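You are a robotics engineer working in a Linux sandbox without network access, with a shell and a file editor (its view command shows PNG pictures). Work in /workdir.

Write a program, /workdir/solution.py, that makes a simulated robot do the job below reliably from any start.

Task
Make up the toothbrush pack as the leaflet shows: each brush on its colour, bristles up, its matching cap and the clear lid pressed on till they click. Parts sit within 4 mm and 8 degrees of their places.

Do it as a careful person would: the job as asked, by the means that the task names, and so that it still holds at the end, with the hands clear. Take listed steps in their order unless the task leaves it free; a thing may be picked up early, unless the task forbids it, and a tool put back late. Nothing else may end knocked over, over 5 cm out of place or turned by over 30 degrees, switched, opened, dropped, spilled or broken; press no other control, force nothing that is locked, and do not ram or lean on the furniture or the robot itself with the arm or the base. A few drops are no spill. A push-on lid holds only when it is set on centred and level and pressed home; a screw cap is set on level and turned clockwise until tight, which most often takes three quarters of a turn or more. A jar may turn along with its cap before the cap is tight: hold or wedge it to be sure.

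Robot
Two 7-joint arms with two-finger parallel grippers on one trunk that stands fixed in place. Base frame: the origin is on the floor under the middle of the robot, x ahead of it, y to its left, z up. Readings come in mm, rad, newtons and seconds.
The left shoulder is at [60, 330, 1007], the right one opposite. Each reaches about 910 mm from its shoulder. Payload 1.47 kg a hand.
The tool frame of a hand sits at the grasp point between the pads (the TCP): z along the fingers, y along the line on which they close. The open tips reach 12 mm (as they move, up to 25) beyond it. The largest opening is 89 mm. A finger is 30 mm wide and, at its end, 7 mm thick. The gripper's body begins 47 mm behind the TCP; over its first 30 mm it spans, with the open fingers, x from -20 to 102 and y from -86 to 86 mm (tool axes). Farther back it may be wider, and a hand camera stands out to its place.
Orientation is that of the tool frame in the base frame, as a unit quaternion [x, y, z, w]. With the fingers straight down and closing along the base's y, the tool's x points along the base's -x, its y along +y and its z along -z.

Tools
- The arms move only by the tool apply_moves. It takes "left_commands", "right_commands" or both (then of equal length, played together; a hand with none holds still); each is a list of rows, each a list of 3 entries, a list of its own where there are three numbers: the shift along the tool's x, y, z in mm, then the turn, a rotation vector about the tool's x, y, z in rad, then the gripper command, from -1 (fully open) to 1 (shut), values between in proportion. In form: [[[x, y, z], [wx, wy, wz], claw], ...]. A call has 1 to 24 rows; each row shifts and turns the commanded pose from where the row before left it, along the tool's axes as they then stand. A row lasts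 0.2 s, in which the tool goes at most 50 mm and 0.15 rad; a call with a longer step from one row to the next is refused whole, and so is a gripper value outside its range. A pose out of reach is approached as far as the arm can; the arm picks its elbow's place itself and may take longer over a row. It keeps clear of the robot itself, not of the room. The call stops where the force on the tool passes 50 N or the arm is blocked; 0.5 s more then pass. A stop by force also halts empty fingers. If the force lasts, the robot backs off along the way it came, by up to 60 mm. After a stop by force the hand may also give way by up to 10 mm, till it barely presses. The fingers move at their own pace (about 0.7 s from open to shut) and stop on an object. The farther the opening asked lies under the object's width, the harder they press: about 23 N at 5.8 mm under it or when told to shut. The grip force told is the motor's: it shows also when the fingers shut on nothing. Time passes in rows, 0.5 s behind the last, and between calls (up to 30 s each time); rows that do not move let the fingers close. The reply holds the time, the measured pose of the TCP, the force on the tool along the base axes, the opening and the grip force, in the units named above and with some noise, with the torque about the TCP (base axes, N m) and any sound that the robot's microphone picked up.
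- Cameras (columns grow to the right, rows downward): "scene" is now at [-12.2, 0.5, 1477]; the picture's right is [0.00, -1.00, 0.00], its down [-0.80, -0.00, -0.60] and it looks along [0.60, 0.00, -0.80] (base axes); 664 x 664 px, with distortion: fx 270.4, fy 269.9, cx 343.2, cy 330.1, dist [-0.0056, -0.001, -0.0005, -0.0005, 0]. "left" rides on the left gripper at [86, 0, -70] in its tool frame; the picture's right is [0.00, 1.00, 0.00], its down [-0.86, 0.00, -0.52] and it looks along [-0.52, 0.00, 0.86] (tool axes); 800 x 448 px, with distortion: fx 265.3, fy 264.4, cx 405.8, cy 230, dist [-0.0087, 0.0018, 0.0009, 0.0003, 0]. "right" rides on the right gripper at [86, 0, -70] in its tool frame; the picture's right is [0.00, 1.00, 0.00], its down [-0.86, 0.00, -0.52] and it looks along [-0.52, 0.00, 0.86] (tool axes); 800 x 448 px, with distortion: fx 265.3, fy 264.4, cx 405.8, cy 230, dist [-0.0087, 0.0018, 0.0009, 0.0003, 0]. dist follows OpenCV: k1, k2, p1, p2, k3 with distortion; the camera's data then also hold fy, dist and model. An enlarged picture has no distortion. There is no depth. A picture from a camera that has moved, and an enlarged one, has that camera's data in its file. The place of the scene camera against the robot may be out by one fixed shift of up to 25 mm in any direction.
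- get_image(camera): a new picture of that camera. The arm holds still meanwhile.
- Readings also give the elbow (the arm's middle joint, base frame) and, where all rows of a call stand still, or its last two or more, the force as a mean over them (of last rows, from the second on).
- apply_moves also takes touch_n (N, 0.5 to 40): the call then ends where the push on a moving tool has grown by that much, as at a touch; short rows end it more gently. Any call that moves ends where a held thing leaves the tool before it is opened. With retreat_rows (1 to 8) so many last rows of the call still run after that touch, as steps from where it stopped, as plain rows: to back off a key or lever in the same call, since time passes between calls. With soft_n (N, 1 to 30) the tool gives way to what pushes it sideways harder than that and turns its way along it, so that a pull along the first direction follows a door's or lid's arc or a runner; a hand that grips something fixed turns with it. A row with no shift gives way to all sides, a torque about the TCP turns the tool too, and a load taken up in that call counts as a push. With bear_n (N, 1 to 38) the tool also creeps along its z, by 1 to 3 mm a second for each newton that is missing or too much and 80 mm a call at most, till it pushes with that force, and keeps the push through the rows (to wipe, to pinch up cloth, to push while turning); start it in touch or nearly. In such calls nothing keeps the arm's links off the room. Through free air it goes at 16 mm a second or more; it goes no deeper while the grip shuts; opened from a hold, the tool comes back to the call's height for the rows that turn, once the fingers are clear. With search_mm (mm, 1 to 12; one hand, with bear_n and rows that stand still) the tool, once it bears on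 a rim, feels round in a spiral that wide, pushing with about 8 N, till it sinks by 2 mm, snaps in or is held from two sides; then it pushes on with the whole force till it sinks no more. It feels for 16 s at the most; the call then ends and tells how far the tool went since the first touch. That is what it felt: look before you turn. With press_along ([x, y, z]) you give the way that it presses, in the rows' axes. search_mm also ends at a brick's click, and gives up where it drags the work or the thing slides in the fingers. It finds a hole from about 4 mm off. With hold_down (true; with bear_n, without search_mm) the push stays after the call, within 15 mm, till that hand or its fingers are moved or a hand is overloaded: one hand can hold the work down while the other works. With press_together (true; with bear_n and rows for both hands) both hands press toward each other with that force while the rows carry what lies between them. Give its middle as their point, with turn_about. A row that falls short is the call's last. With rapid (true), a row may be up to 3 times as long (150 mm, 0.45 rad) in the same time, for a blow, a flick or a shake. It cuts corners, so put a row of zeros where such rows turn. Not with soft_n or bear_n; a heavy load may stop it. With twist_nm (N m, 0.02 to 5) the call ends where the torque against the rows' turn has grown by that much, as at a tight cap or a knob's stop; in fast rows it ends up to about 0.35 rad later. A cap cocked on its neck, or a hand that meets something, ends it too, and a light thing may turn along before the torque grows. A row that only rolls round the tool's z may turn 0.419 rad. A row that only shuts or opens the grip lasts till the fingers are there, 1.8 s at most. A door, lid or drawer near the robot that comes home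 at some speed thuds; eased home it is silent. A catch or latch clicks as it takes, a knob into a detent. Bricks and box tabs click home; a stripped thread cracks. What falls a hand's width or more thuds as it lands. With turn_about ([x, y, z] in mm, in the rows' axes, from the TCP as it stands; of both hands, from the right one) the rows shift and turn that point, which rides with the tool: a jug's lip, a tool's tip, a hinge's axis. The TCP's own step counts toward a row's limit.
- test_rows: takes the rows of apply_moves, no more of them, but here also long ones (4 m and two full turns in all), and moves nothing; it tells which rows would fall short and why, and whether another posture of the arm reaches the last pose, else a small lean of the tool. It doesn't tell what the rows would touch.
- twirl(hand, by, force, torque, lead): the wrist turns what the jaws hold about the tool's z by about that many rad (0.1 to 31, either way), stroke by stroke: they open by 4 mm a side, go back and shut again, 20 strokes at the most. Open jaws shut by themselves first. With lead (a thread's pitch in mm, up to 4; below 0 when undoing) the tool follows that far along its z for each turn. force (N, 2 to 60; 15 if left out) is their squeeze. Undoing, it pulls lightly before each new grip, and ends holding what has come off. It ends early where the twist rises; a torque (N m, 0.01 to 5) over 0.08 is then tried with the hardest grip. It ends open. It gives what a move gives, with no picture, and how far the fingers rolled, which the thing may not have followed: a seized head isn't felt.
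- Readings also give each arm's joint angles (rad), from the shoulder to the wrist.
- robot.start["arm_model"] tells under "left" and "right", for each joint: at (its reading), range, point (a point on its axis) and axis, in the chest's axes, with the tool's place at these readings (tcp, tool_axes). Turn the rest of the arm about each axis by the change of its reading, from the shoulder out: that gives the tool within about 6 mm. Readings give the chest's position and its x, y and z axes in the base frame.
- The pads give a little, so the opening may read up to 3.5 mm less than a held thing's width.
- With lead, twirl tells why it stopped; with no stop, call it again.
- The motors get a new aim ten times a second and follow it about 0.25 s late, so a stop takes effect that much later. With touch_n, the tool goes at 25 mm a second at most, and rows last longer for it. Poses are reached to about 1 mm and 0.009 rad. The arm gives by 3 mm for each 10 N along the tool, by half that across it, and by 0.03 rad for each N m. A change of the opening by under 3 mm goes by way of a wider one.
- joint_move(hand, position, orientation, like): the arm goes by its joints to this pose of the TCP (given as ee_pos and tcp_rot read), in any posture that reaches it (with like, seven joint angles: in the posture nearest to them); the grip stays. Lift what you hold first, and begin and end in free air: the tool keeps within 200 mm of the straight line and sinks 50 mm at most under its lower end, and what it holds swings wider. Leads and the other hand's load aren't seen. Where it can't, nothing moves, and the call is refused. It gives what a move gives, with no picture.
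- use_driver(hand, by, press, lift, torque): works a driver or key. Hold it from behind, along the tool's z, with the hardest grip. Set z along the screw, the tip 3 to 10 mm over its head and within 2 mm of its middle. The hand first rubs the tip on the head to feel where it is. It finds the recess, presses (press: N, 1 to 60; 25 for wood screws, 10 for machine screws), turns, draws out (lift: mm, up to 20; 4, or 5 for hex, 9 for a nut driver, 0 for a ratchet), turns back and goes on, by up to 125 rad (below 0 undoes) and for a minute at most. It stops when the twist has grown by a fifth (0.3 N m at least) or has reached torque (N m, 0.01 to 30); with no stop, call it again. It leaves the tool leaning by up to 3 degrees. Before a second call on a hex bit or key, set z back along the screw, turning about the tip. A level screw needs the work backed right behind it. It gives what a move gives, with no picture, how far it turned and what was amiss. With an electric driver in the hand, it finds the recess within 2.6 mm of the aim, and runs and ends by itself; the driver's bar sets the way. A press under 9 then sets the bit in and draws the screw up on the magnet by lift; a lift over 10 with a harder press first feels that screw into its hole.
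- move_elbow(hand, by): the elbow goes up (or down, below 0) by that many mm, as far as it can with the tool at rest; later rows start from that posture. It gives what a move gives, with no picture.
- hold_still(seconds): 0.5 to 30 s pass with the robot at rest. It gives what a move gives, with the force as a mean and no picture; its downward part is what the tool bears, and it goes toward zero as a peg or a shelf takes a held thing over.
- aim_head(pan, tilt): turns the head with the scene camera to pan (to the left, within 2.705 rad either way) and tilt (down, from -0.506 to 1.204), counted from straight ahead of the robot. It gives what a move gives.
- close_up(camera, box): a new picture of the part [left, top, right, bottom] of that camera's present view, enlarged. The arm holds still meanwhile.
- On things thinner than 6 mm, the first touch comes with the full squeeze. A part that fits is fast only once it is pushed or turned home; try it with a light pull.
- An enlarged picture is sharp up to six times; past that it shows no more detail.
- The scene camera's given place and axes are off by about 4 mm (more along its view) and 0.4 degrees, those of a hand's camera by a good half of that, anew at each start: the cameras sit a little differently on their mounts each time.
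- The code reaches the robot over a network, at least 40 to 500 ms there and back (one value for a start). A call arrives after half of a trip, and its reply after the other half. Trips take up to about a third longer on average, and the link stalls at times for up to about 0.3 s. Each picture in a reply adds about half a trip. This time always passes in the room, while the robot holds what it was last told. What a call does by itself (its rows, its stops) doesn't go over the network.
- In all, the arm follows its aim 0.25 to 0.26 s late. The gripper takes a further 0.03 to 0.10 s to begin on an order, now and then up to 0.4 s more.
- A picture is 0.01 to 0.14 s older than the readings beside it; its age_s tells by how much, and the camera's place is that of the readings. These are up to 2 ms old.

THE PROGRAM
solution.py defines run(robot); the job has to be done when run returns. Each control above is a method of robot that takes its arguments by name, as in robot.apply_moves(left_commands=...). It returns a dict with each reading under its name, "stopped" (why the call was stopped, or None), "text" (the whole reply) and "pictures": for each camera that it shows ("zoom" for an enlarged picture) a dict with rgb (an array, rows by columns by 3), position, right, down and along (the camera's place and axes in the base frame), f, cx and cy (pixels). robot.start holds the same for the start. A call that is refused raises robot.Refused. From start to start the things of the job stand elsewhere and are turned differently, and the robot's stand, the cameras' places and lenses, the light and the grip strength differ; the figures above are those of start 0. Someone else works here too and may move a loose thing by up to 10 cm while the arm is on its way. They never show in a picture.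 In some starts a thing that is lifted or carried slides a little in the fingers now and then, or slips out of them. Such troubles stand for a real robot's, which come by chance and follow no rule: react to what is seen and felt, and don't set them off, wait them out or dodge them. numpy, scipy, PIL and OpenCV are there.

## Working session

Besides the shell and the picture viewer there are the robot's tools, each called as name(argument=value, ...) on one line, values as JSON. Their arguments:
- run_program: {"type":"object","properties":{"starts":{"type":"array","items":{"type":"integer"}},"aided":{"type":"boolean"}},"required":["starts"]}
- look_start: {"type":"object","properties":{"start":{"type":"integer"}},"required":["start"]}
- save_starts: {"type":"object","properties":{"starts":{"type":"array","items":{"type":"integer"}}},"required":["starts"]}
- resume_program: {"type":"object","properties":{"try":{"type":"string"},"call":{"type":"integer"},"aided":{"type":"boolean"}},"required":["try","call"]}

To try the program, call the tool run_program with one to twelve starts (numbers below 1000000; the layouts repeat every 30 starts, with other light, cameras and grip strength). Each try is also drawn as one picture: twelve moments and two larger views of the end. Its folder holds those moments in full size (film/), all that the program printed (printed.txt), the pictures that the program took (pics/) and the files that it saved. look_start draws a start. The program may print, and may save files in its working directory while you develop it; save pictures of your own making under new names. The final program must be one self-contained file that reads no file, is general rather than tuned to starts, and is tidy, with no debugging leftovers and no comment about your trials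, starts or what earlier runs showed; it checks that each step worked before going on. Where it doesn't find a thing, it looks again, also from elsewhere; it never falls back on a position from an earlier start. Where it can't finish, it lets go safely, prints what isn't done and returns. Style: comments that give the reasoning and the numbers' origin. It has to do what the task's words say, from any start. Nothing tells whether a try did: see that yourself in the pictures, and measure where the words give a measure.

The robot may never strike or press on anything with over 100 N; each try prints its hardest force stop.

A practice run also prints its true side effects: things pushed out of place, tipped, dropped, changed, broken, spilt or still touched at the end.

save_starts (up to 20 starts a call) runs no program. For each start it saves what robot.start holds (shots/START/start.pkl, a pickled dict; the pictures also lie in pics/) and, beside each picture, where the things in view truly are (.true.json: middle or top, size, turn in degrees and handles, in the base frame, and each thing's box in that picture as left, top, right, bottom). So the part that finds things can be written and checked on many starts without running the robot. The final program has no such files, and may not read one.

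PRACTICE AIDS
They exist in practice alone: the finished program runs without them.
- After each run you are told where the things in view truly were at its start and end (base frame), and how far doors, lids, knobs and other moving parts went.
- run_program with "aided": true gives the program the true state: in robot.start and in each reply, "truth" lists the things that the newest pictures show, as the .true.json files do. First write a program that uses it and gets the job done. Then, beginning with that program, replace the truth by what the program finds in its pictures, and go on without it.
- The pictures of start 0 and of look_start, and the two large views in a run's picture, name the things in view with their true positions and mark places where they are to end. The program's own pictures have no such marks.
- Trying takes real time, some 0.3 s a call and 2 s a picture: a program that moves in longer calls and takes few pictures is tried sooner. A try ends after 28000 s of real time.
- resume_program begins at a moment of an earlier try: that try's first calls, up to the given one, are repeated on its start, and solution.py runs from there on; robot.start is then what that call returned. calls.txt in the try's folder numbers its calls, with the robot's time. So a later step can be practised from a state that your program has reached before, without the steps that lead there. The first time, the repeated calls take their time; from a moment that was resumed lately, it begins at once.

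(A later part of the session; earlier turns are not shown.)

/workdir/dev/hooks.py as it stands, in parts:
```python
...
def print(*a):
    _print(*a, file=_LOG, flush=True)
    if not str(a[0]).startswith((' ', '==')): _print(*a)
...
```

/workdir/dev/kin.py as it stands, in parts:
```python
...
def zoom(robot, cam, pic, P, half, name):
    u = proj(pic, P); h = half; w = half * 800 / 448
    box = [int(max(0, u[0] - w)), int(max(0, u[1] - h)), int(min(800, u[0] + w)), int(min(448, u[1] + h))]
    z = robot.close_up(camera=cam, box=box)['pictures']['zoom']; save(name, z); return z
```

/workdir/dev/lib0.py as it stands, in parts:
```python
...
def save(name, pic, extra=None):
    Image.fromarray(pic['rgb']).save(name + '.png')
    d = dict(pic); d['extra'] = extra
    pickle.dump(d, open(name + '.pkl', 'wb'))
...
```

run_program(starts=[140,141,142,143,144,145,146,147,148,149,150,151])

```text
start 140: the program ran to its end; ended at 856 s after 334 calls; force stops 0; side effects: none; picture: runs/054_start140/film.png
truly, at the start (base frame, mm): toothbrush pack base middle [657.0, 31.0, 750.0], turned 30.0 degrees; blue toothbrush middle [684.0, 321.0, 763.0], turned -167.0 degrees; pink toothbrush middle [586.0, 299.0, 763.0], turned -167.0 degrees; green toothbrush middle [732.0, 333.0, 763.0], turned -167.0 degrees; orange toothbrush middle [635.0, 310.0, 763.0], turned -167.0 degrees; blue brush cap middle [658.0, -167.0, 754.0], turned 180.0 degrees; pink brush cap middle [758.0, -167.0, 754.0], turned 180.0 degrees; green brush cap middle [608.0, -167.0, 754.0], turned 180.0 degrees; orange brush cap middle [708.0, -167.0, 754.0], turned 180.0 degrees; pack lid middle [683.0, -284.0, 769.0], turned 0.0 degrees; toothbrush tray middle [660.0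, 314.0, 747.0], turned -77.0 degrees
truly, at the end (base frame, mm): toothbrush pack base middle [658.0, 33.0, 750.0], turned -91.0 degrees; blue toothbrush middle [611.0, 33.0, 762.0], turned 178.0 degrees; pink toothbrush middle [642.0, 32.0, 762.0], turned -180.0 degrees; green toothbrush middle [674.0, 32.0, 762.0], turned 179.0 degrees; orange toothbrush middle [705.0, 33.0, 762.0], turned 178.0 degrees; blue brush cap middle [608.0, -45.0, 756.0], turned 178.0 degrees; pink brush cap middle [642.0, -46.0, 756.0], turned -180.0 degrees; green brush cap middle [672.0, -46.0, 756.0], turned 179.0 degrees; orange brush cap middle [702.0, -45.0, 756.0], turned 178.0 degrees; pack lid middle [658.0, 33.0, 769.0], turned 89.0 degrees; toothbrush tray middle [660.0, 314.0, 747.0], turned -77.0 degrees; cap tray middle [683.0, -247.0, 747.0], turned -90.0 degrees
Trouble: the fingers shut to 0.0 mm at the green cap
The pack is made up.

start 141: the program ran to its end; ended at 690 s after 293 calls; force stops 0; side effects: none; picture: runs/054_start141/film.png
truly, at the start (base frame, mm): toothbrush pack base middle [601.0, -40.0, 750.0], turned 78.0 degrees; blue toothbrush middle [683.0, 250.0, 763.0], turned -174.0 degrees; pink toothbrush middle [583.0, 240.0, 763.0], turned -174.0 degrees; green toothbrush middle [733.0, 255.0, 763.0], turned -174.0 degrees; orange toothbrush middle [633.0, 245.0, 763.0], turned -174.0 degrees; blue brush cap middle [658.0, -217.0, 754.0], turned 180.0 degrees; pink brush cap middle [758.0, -217.0, 754.0], turned 180.0 degrees; green brush cap middle [608.0, -217.0, 754.0], turned 180.0 degrees; orange brush cap middle [708.0, -217.0, 754.0], turned 180.0 degrees; pack lid middle [683.0, -334.0, 769.0], turned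 0.0 degrees; toothbrush tray middle [658.0, 246.0, 747.0], turned -84.0 degrees; cap tray middle [683.0, -297.0, 747.0], turned -90.0 degrees
truly, at the end (base frame, mm): toothbrush pack base middle [642.0, -24.0, 750.0], turned -91.0 degrees; blue toothbrush middle [595.0, -23.0, 762.0], turned 179.0 degrees; pink toothbrush middle [626.0, -23.0, 762.0], turned 179.0 degrees; green toothbrush middle [657.0, -24.0, 762.0], turned 179.0 degrees; orange toothbrush middle [688.0, -25.0, 762.0], turned 179.0 degrees; blue brush cap middle [594.0, -101.0, 756.0], turned 179.0 degrees; pink brush cap middle [625.0, -100.0, 756.0], turned 179.0 degrees; green brush cap middle [656.0, -101.0, 756.0], turned 179.0 degrees; orange brush cap middle [687.0, -102.0, 756.0], turned 179.0 degrees; pack lid middle [642.0, -24.0, 769.0], turned 89.0 degrees; toothbrush tray middle [658.0, 246.0, 747.0], turned -84.0 degrees; cap tray middle [683.0, -297.0, 747.0], turned -90.0 degrees
The pack is made up.

start 142: the program ran to its end; ended at 637 s after 287 calls; force stops 0; side effects: none; picture: runs/054_start142/film.png
truly, at the start (base frame, mm): toothbrush pack base middle [691.0, -15.0, 750.0], turned -18.0 degrees; blue toothbrush middle [689.0, 297.0, 763.0], turned -170.0 degrees; pink toothbrush middle [590.0, 281.0, 763.0], turned -170.0 degrees; green toothbrush middle [738.0, 305.0, 763.0], turned -170.0 degrees; orange toothbrush middle [640.0, 289.0, 763.0], turned -170.0 degrees; blue brush cap middle [658.0, -217.0, 754.0], turned 180.0 degrees; pink brush cap middle [758.0, -217.0, 754.0], turned 180.0 degrees; green brush cap middle [608.0, -217.0, 754.0], turned 180.0 degrees; orange brush cap middle [708.0, -217.0, 754.0], turned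 180.0 degrees; pack lid middle [683.0, -334.0, 769.0], turned 0.0 degrees; cap tray middle [683.0, -297.0, 747.0], turned -90.0 degrees; toothbrush tray middle [665.0, 291.0, 747.0], turned -80.0 degrees
truly, at the end (base frame, mm): toothbrush pack base middle [651.0, 0.0, 750.0], turned -89.0 degrees; blue toothbrush middle [604.0, 1.0, 762.0], turned -179.0 degrees; pink toothbrush middle [635.0, 1.0, 762.0], turned -179.0 degrees; green toothbrush middle [666.0, 2.0, 762.0], turned -179.0 degrees; orange toothbrush middle [697.0, 2.0, 762.0], turned -179.0 degrees; blue brush cap middle [605.0, -77.0, 756.0], turned -179.0 degrees; pink brush cap middle [637.0, -77.0, 756.0], turned -179.0 degrees; green brush cap middle [667.0, -76.0, 756.0], turned -179.0 degrees; orange brush cap middle [699.0, -75.0, 756.0], turned -179.0 degrees; pack lid middle [651.0, 0.0, 769.0], turned 91.0 degrees; toothbrush tray middle [665.0, 291.0, 747.0], turned -80.0 degrees; cap tray middle [683.0, -297.0, 747.0], turned -90.0 degrees
The pack is made up.

start 143: the program ran to its end; ended at 679 s after 289 calls; force stops 0; side effects: none; picture: runs/054_start143/film.png
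truly, at the start (base frame, mm): toothbrush pack base middle [687.0, 29.0, 750.0], turned -175.0 degrees; blue toothbrush middle [753.0, 347.0, 763.0], turned -178.0 degrees; pink toothbrush middle [653.0, 345.0, 763.0], turned -178.0 degrees; green toothbrush middle [803.0, 349.0, 763.0], turned -178.0 degrees; orange toothbrush middle [703.0, 346.0, 763.0], turned -178.0 degrees; blue brush cap middle [708.0, -167.0, 754.0], turned -180.0 degrees; pink brush cap middle [808.0, -167.0, 754.0], turned 180.0 degrees; green brush cap middle [658.0, -167.0, 754.0], turned 180.0 degrees; orange brush cap middle [758.0, -167.0, 754.0], turned 180.0 degrees; pack lid middle [733.0, -284.0, 769.0], turned 0.0 degrees
truly, at the end (base frame, mm): toothbrush pack base middle [650.0, 52.0, 750.0], turned -91.0 degrees; blue toothbrush middle [604.0, 53.0, 762.0], turned 179.0 degrees; pink toothbrush middle [634.0, 53.0, 762.0], turned 179.0 degrees; green toothbrush middle [665.0, 53.0, 762.0], turned 179.0 degrees; orange toothbrush middle [696.0, 53.0, 762.0], turned 179.0 degrees; blue brush cap middle [603.0, -24.0, 756.0], turned 179.0 degrees; pink brush cap middle [633.0, -25.0, 756.0], turned 179.0 degrees; green brush cap middle [664.0, -25.0, 756.0], turned 179.0 degrees; orange brush cap middle [695.0, -25.0, 756.0], turned 179.0 degrees; pack lid middle [650.0, 52.0, 769.0], turned 89.0 degrees; toothbrush tray middle [728.0, 345.0, 747.0], turned -88.0 degrees; cap tray middle [733.0, -247.0, 747.0], turned -90.0 degrees
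The pack is made up.

start 144: the program ran to its end; ended at 658 s after 306 calls; force stops 0; side effects: none; picture: runs/054_start144/film.png
truly, at the start (base frame, mm): toothbrush pack base middle [665.0, -45.0, 750.0], turned -15.0 degrees; blue toothbrush middle [724.0, 258.0, 763.0], turned 179.0 degrees; pink toothbrush middle [625.0, 260.0, 763.0], turned 179.0 degrees; green toothbrush middle [774.0, 257.0, 763.0], turned 179.0 degrees; orange toothbrush middle [675.0, 259.0, 763.0], turned 179.0 degrees; blue brush cap middle [658.0, -217.0, 754.0], turned 180.0 degrees; pink brush cap middle [758.0, -217.0, 754.0], turned 180.0 degrees; green brush cap middle [608.0, -217.0, 754.0], turned 180.0 degrees; orange brush cap middle [708.0, -217.0, 754.0], turned 180.0 degrees; pack lid middle [683.0, -334.0, 769.0], turned 0.0 degrees; cap tray middle [683.0, -297.0, 747.0], turned -90.0 degrees
truly, at the end (base frame, mm): toothbrush pack base middle [640.0, -17.0, 750.0], turned -90.0 degrees; blue toothbrush middle [593.0, -17.0, 762.0], turned 180.0 degrees; pink toothbrush middle [624.0, -17.0, 762.0], turned -180.0 degrees; green toothbrush middle [655.0, -17.0, 762.0], turned -180.0 degrees; orange toothbrush middle [686.0, -15.0, 762.0], turned -180.0 degrees; blue brush cap middle [593.0, -95.0, 756.0], turned 180.0 degrees; pink brush cap middle [625.0, -95.0, 756.0], turned -180.0 degrees; green brush cap middle [655.0, -95.0, 756.0], turned -180.0 degrees; orange brush cap middle [686.0, -93.0, 756.0], turned -180.0 degrees; pack lid middle [640.0, -17.0, 769.0], turned 90.0 degrees; cap tray middle [683.0, -297.0, 747.0], turned -90.0 degrees; toothbrush tray middle [699.0, 257.0, 747.0], turned -91.0 degrees
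The pack is made up.

start 145: the program ran to its end; ended at 712 s after 287 calls; force stops 0; side effects: none; picture: runs/054_start145/film.png
truly, at the start (base frame, mm): toothbrush pack base middle [653.0, -68.0, 750.0], turned 7.0 degrees; blue toothbrush middle [715.0, 196.0, 763.0], turned 179.0 degrees; pink toothbrush middle [615.0, 199.0, 763.0], turned 179.0 degrees; green toothbrush middle [765.0, 195.0, 763.0], turned 179.0 degrees; orange toothbrush middle [665.0, 198.0, 763.0], turned 179.0 degrees; blue brush cap middle [658.0, -317.0, 754.0], turned 180.0 degrees; pink brush cap middle [758.0, -317.0, 754.0], turned 180.0 degrees; green brush cap middle [608.0, -317.0, 754.0], turned 180.0 degrees; orange brush cap middle [708.0, -317.0, 754.0], turned 180.0 degrees; pack lid middle [683.0, -434.0, 769.0], turned 0.0 degrees; blue tray middle [763.0, 683.0, 755.0], turned -90.0 degrees
truly, at the end (base frame, mm): toothbrush pack base middle [603.0, -106.0, 750.0], turned -90.0 degrees; blue toothbrush middle [557.0, -105.0, 762.0], turned 180.0 degrees; pink toothbrush middle [587.0, -105.0, 762.0], turned 180.0 degrees; green toothbrush middle [619.0, -105.0, 762.0], turned 179.0 degrees; orange toothbrush middle [649.0, -105.0, 762.0], turned 180.0 degrees; blue brush cap middle [556.0, -182.0, 756.0], turned 180.0 degrees; pink brush cap middle [587.0, -182.0, 756.0], turned 180.0 degrees; green brush cap middle [618.0, -182.0, 756.0], turned 179.0 degrees; orange brush cap middle [649.0, -183.0, 756.0], turned 180.0 degrees; pack lid middle [603.0, -106.0, 769.0], turned 90.0 degrees; cap tray middle [683.0, -397.0, 747.0], turned -90.0 degrees; toothbrush tray middle [690.0, 195.0, 747.0], turned -91.0 degrees
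The pack is made up.

start 146: the program ran to its end; ended at 681 s after 282 calls; force stops 0; side effects: none; picture: runs/054_start146/film.png
truly, at the start (base frame, mm): toothbrush pack base middle [638.0, 90.0, 750.0], turned 112.0 degrees; blue toothbrush middle [725.0, 375.0, 763.0], turned 167.0 degrees; pink toothbrush middle [628.0, 398.0, 763.0], turned 167.0 degrees; green toothbrush middle [774.0, 364.0, 763.0], turned 167.0 degrees; orange toothbrush middle [677.0, 386.0, 763.0], turned 167.0 degrees; blue brush cap middle [658.0, -117.0, 754.0], turned 180.0 degrees; pink brush cap middle [758.0, -117.0, 754.0], turned 180.0 degrees; green brush cap middle [608.0, -117.0, 754.0], turned 180.0 degrees; orange brush cap middle [708.0, -117.0, 754.0], turned 180.0 degrees; pack lid middle [683.0, -234.0, 769.0], turned 0.0 degrees
truly, at the end (base frame, mm): toothbrush pack base middle [648.0, 90.0, 750.0], turned -91.0 degrees; blue toothbrush middle [602.0, 91.0, 762.0], turned 179.0 degrees; pink toothbrush middle [632.0, 91.0, 762.0], turned 179.0 degrees; green toothbrush middle [663.0, 90.0, 762.0], turned 179.0 degrees; orange toothbrush middle [694.0, 91.0, 762.0], turned 179.0 degrees; blue brush cap middle [600.0, 13.0, 756.0], turned 179.0 degrees; pink brush cap middle [631.0, 14.0, 756.0], turned 179.0 degrees; green brush cap middle [662.0, 12.0, 756.0], turned 179.0 degrees; orange brush cap middle [693.0, 13.0, 756.0], turned 179.0 degrees; pack lid middle [648.0, 90.0, 771.0], turned 89.0 degrees; toothbrush tray middle [701.0, 379.0, 747.0], turned -103.0 degrees; cap tray middle [683.0, -197.0, 747.0], turned -90.0 degrees
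The pack is made up.

start 147: the program ran to its end; ended at 678 s after 319 calls; force stops 0; side effects: none; picture: runs/054_start147/film.png
truly, at the start (base frame, mm): toothbrush pack base middle [690.0, -21.0, 750.0], turned 33.0 degrees; blue toothbrush middle [705.0, 278.0, 763.0], turned 170.0 degrees; pink toothbrush middle [607.0, 295.0, 763.0], turned 170.0 degrees; green toothbrush middle [754.0, 270.0, 763.0], turned 170.0 degrees; orange toothbrush middle [656.0, 287.0, 763.0], turned 170.0 degrees; blue brush cap middle [658.0, -217.0, 754.0], turned 180.0 degrees; pink brush cap middle [758.0, -217.0, 754.0], turned 180.0 degrees; green brush cap middle [608.0, -217.0, 754.0], turned 180.0 degrees; orange brush cap middle [708.0, -217.0, 754.0], turned 180.0 degrees; pack lid middle [683.0, -334.0, 769.0], turned 0.0 degrees; toothbrush tray middle [680.0, 281.0, 747.0], turned -100.0 degrees; cap tray middle [683.0, -297.0, 747.0], turned -90.0 degrees
truly, at the end (base frame, mm): toothbrush pack base middle [642.0, -7.0, 750.0], turned -90.0 degrees; blue toothbrush middle [595.0, -7.0, 762.0], turned -180.0 degrees; pink toothbrush middle [626.0, -6.0, 762.0], turned -180.0 degrees; green toothbrush middle [658.0, -7.0, 762.0], turned 179.0 degrees; orange toothbrush middle [688.0, -6.0, 762.0], turned -180.0 degrees; blue brush cap middle [596.0, -85.0, 756.0], turned -180.0 degrees; pink brush cap middle [627.0, -84.0, 756.0], turned -180.0 degrees; green brush cap middle [657.0, -85.0, 756.0], turned 179.0 degrees; orange brush cap middle [688.0, -83.0, 756.0], turned -180.0 degrees; pack lid middle [642.0, -7.0, 769.0], turned 90.0 degrees; cap tray middle [683.0, -297.0, 747.0], turned -90.0 degrees; toothbrush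 tray middle [680.0, 281.0, 747.0], turned -100.0 degrees
The pack is made up.

start 148: the program ran to its end; ended at 678 s after 283 calls; force stops 0; side effects: none; picture: runs/054_start148/film.png
truly, at the start (base frame, mm): toothbrush pack base middle [646.0, -88.0, 750.0], turned -162.0 degrees; blue toothbrush middle [718.0, 200.0, 763.0], turned 169.0 degrees; pink toothbrush middle [620.0, 219.0, 763.0], turned 169.0 degrees; green toothbrush middle [767.0, 191.0, 763.0], turned 169.0 degrees; orange toothbrush middle [669.0, 209.0, 763.0], turned 169.0 degrees; blue brush cap middle [659.0, -349.0, 754.0], turned -165.0 degrees; pink brush cap middle [755.0, -322.0, 754.0], turned -165.0 degrees; green brush cap middle [611.0, -362.0, 754.0], turned -165.0 degrees; orange brush cap middle [707.0, -336.0, 754.0], turned -165.0 degrees; pack lid middle [714.0, -455.0, 769.0], turned 15.0 degrees; blue tray middle [763.0, 683.0, 755.0], turned -90.0 degrees
truly, at the end (base frame, mm): toothbrush pack base middle [599.0, -106.0, 750.0], turned -89.0 degrees; blue toothbrush middle [552.0, -107.0, 762.0], turned -179.0 degrees; pink toothbrush middle [583.0, -106.0, 762.0], turned -179.0 degrees; green toothbrush middle [614.0, -105.0, 762.0], turned -180.0 degrees; orange toothbrush middle [645.0, -104.0, 762.0], turned -179.0 degrees; blue brush cap middle [553.0, -184.0, 756.0], turned -179.0 degrees; pink brush cap middle [585.0, -183.0, 756.0], turned -179.0 degrees; green brush cap middle [614.0, -183.0, 756.0], turned -180.0 degrees; orange brush cap middle [646.0, -182.0, 756.0], turned -179.0 degrees; pack lid middle [599.0, -106.0, 769.0], turned 91.0 degrees; cap tray middle [704.0, -419.0, 747.0], turned -75.0 degrees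; toothbrush tray middle [693.0, 203.0, 747.0], turned -101.0 degrees
The pack is made up.

start 149: the program ran to its end; ended at 798 s after 332 calls; force stops 0; side effects: none; picture: runs/054_start149/film.png
truly, at the start (base frame, mm): toothbrush pack base middle [742.0, -13.0, 750.0], turned 107.0 degrees; blue toothbrush middle [726.0, 258.0, 763.0], turned -176.0 degrees; pink toothbrush middle [626.0, 251.0, 763.0], turned -176.0 degrees; green toothbrush middle [776.0, 262.0, 763.0], turned -176.0 degrees; orange toothbrush middle [676.0, 255.0, 763.0], turned -176.0 degrees; blue brush cap middle [658.0, -217.0, 754.0], turned 180.0 degrees; pink brush cap middle [758.0, -217.0, 754.0], turned 180.0 degrees; green brush cap middle [608.0, -217.0, 754.0], turned 180.0 degrees; orange brush cap middle [708.0, -217.0, 754.0], turned 180.0 degrees; pack lid middle [683.0, -334.0, 769.0], turned 0.0 degrees; toothbrush tray middle [701.0, 255.0, 747.0], turned -86.0 degrees; cap tray middle [683.0, -297.0, 747.0], turned -90.0 degrees
truly, at the end (base frame, mm): toothbrush pack base middle [629.0, -22.0, 750.0], turned -89.0 degrees; blue toothbrush middle [582.0, -23.0, 762.0], turned -179.0 degrees; pink toothbrush middle [613.0, -22.0, 762.0], turned -179.0 degrees; green toothbrush middle [644.0, -20.0, 762.0], turned -179.0 degrees; orange toothbrush middle [675.0, -20.0, 762.0], turned -179.0 degrees; blue brush cap middle [584.0, -100.0, 756.0], turned -179.0 degrees; pink brush cap middle [614.0, -99.0, 756.0], turned -179.0 degrees; green brush cap middle [645.0, -98.0, 756.0], turned -179.0 degrees; orange brush cap middle [676.0, -98.0, 756.0], turned -179.0 degrees; pack lid middle [629.0, -22.0, 769.0], turned 91.0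 degrees; cap tray middle [683.0, -297.0, 747.0], turned -90.0 degrees; toothbrush tray middle [701.0, 255.0, 747.0], turned -86.0 degrees
Trouble: a finger landed on something at the pink cap
The pack is made up.

start 150: the program ran to its end; ended at 645 s after 281 calls; force stops 0; side effects: none; picture: runs/054_start150/film.png
truly, at the start (base frame, mm): toothbrush pack base middle [698.0, 48.0, 750.0], turned -177.0 degrees; blue toothbrush middle [706.0, 277.0, 763.0], turned -177.0 degrees; pink toothbrush middle [606.0, 271.0, 763.0], turned -177.0 degrees; green toothbrush middle [755.0, 280.0, 763.0], turned -177.0 degrees; orange toothbrush middle [656.0, 274.0, 763.0], turned -177.0 degrees; blue brush cap middle [658.0, -217.0, 754.0], turned 180.0 degrees; pink brush cap middle [758.0, -217.0, 754.0], turned 180.0 degrees; green brush cap middle [608.0, -217.0, 754.0], turned 180.0 degrees; orange brush cap middle [708.0, -217.0, 754.0], turned 180.0 degrees; pack lid middle [683.0, -334.0, 769.0], turned 0.0 degrees; toothbrush tray middle [681.0, 274.0, 747.0], turned -87.0 degrees
truly, at the end (base frame, mm): toothbrush pack base middle [644.0, -9.0, 750.0], turned -90.0 degrees; blue toothbrush middle [597.0, -8.0, 762.0], turned 179.0 degrees; pink toothbrush middle [628.0, -7.0, 762.0], turned 180.0 degrees; green toothbrush middle [659.0, -7.0, 762.0], turned 180.0 degrees; orange toothbrush middle [690.0, -8.0, 762.0], turned 180.0 degrees; blue brush cap middle [596.0, -85.0, 756.0], turned 179.0 degrees; pink brush cap middle [628.0, -85.0, 756.0], turned 180.0 degrees; green brush cap middle [659.0, -85.0, 756.0], turned 180.0 degrees; orange brush cap middle [690.0, -86.0, 756.0], turned 180.0 degrees; pack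 lid middle [644.0, -9.0, 769.0], turned 90.0 degrees; cap tray middle [683.0, -297.0, 747.0], turned -90.0 degrees; toothbrush tray middle [681.0, 274.0, 747.0], turned -87.0 degrees
The pack is made up.

start 151: the program ran to its end; ended at 672 s after 298 calls; force stops 0; side effects: none; picture: runs/054_start151/film.png
truly, at the start (base frame, mm): toothbrush pack base middle [604.0, -10.0, 750.0], turned 177.0 degrees; blue toothbrush middle [712.0, 347.0, 763.0], turned 180.0 degrees; pink toothbrush middle [612.0, 348.0, 763.0], turned 180.0 degrees; green toothbrush middle [762.0, 347.0, 763.0], turned 180.0 degrees; orange toothbrush middle [662.0, 348.0, 763.0], turned 180.0 degrees; blue brush cap middle [658.0, -167.0, 754.0], turned 180.0 degrees; pink brush cap middle [758.0, -167.0, 754.0], turned 180.0 degrees; green brush cap middle [608.0, -167.0, 754.0], turned 180.0 degrees; orange brush cap middle [708.0, -167.0, 754.0], turned 180.0 degrees; pack lid middle [683.0, -284.0, 769.0], turned 0.0 degrees; toothbrush tray middle [687.0, 346.0, 747.0], turned -90.0 degrees; cap tray middle [683.0, -247.0, 747.0], turned -90.0 degrees
truly, at the end (base frame, mm): toothbrush pack base middle [651.0, 48.0, 750.0], turned -91.0 degrees; blue toothbrush middle [604.0, 49.0, 762.0], turned 179.0 degrees; pink toothbrush middle [635.0, 50.0, 762.0], turned 179.0 degrees; green toothbrush middle [666.0, 49.0, 762.0], turned 179.0 degrees; orange toothbrush middle [697.0, 49.0, 762.0], turned 179.0 degrees; blue brush cap middle [603.0, -28.0, 756.0], turned 179.0 degrees; pink brush cap middle [635.0, -28.0, 756.0], turned 179.0 degrees; green brush cap middle [665.0, -28.0, 756.0], turned 180.0 degrees; orange brush cap middle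 [696.0, -29.0, 756.0], turned 179.0 degrees; pack lid middle [651.0, 48.0, 769.0], turned 89.0 degrees; toothbrush tray middle [687.0, 346.0, 747.0], turned -90.0 degrees; cap tray middle [683.0, -247.0, 747.0], turned -90.0 degrees
The pack is made up.
```

```bash
cd /workdir && python3 - <<'EOF'
import numpy as np
T={140:(658,33,-91,[(611,33,178),(642,32,180),(674,32,179),(705,33,178)],[(608,-45),(642,-46),(672,-46),(702,-45)]),
141:(642,-24,-91,[(595,-23,179),(626,-23,179),(657,-24,179),(688,-25,179)],[(594,-101),(625,-100),(656,-101),(687,-102)]),
142:(651,0,-89,[(604,1,181),(635,1,181),(666,2,181),(697,2,181)],[(605,-77),(637,-77),(667,-76),(699,-75)]),
143:(650,52,-91,[(604,53,179),(634,53,179),(665,53,179),(696,53,179)],[(603,-24),(633,-25),(664,-25),(695,-25)]),
144:(640,-17,-90,[(593,-17,180),(624,-17,180),(655,-17,180),(686,-15,180)],[(593,-95),(625,-95),(655,-95),(686,-93)]),
145:(603,-106,-90,[(557,-105,180),(587,-105,180),(619,-105,179),(649,-105,180)],[(556,-182),(587,-182),(618,-182),(649,-183)]),
146:(648,90,-91,[(602,91,179),(632,91,179),(663,90,179),(694,91,179)],[(600,13),(631,14),(662,12),(693,13)]),
147:(642,-7,-90,[(595,-7,180),(626,-6,180),(658,-7,179),(688,-6,180)],[(596,-85),(627,-84),(657,-85),(688,-83)]),
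148:(599,-106,-89,[(552,-107,181),(583,-106,181),(614,-105,180),(645,-104,181)],[(553,-184),(585,-183),(614,-183),(646,-182)]),
149:(629,-22,-89,[(582,-23,181),(613,-22,181),(644,-20,181),(675,-20,181)],[(584,-100),(614,-99),(645,-98),(676,-98)]),
150:(644,-9,-90,[(597,-8,179),(628,-7,180),(659,-7,180),(690,-8,180)],[(596,-85),(628,-85),(659,-85),(690,-86)]),
151:(651,48,-91,[(604,49,179),(635,50,179),(666,49,179),(697,49,179)],[(603,-28),(635,-28),(665,-28),(696,-29)])}
L=(-46.5,-15.5,15.5,46.5)
for s,(x,y,a,B,C) in T.items():
    c,n=np.cos(np.radians(a)),np.sin(np.radians(a)); loc=lambda p:np.array([c*(p[0]-x)+n*(p[1]-y),-n*(p[0]-x)+c*(p[1]-y)])
    print(s,'brush',max(round(float(np.linalg.norm(loc(b)-[-2,l])),1) for b,l in zip(B,L)),'cap',max(round(float(np.linalg.norm(loc(b)-[76.3,l])),1) for b,l in zip(C,L)),'yaw',max(abs(b[2]-a-270) for b in B))
EOF
for r in runs/054*; do echo -n "${r##*start}:$(grep -c -i -E 'snap|click' $r/calls.txt) "; done; echo
python3 - <<'EOF'
import glob
from PIL import Image
W=Image.new('RGB',(1600,675))
for n,r in enumerate(sorted(glob.glob('/workdir/runs/054*'))):
    W.paste(Image.open(sorted(glob.glob(r+'/pics/*zoom.png'))[-1]).resize((400,224)),(n%4*400,n//4*225))
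W.save('/workdir/last12.png')
EOF
cmp solution.py runs/054_start151/solution.py && echo same
```

```text
140 brush 3.3 cap 3.3 yaw 1
141 brush 2.3 cap 1.5 yaw 0
142 brush 0.9 cap 0.8 yaw 0
143 brush 1.9 cap 1.0 yaw 0
144 brush 2.1 cap 1.8 yaw 0
145 brush 1.1 cap 0.9 yaw 1
146 brush 1.9 cap 1.5 yaw 0
147 brush 2.1 cap 1.8 yaw 1
148 brush 2.2 cap 2.1 yaw 1
149 brush 2.2 cap 1.0 yaw 0
150 brush 1.1 cap 1.5 yaw 1
151 brush 1.9 cap 0.8 yaw 0
140:0 141:0 142:0 143:0 144:0 145:0 146:0 147:0 148:0 149:0 150:0 151:0 
same
```

View /workdir/last12.png

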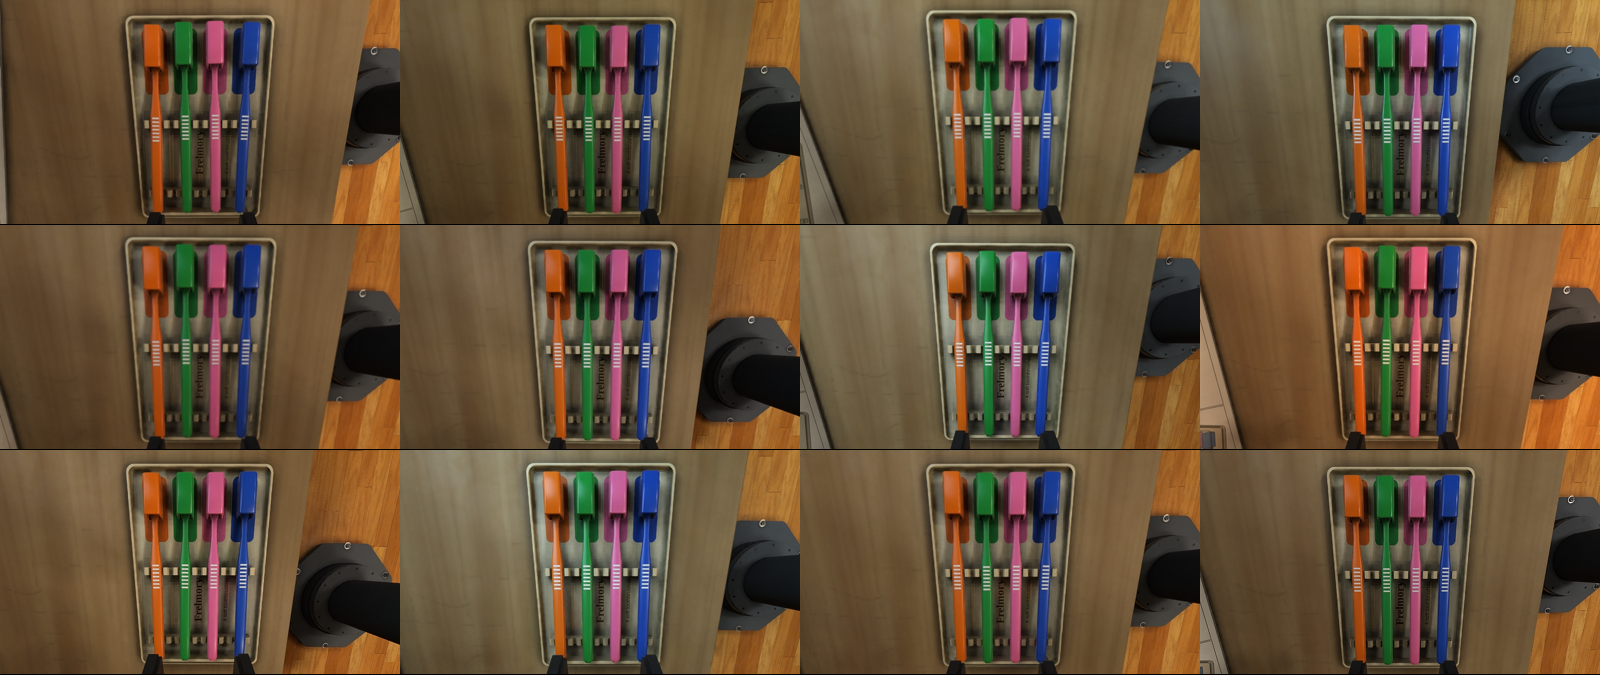

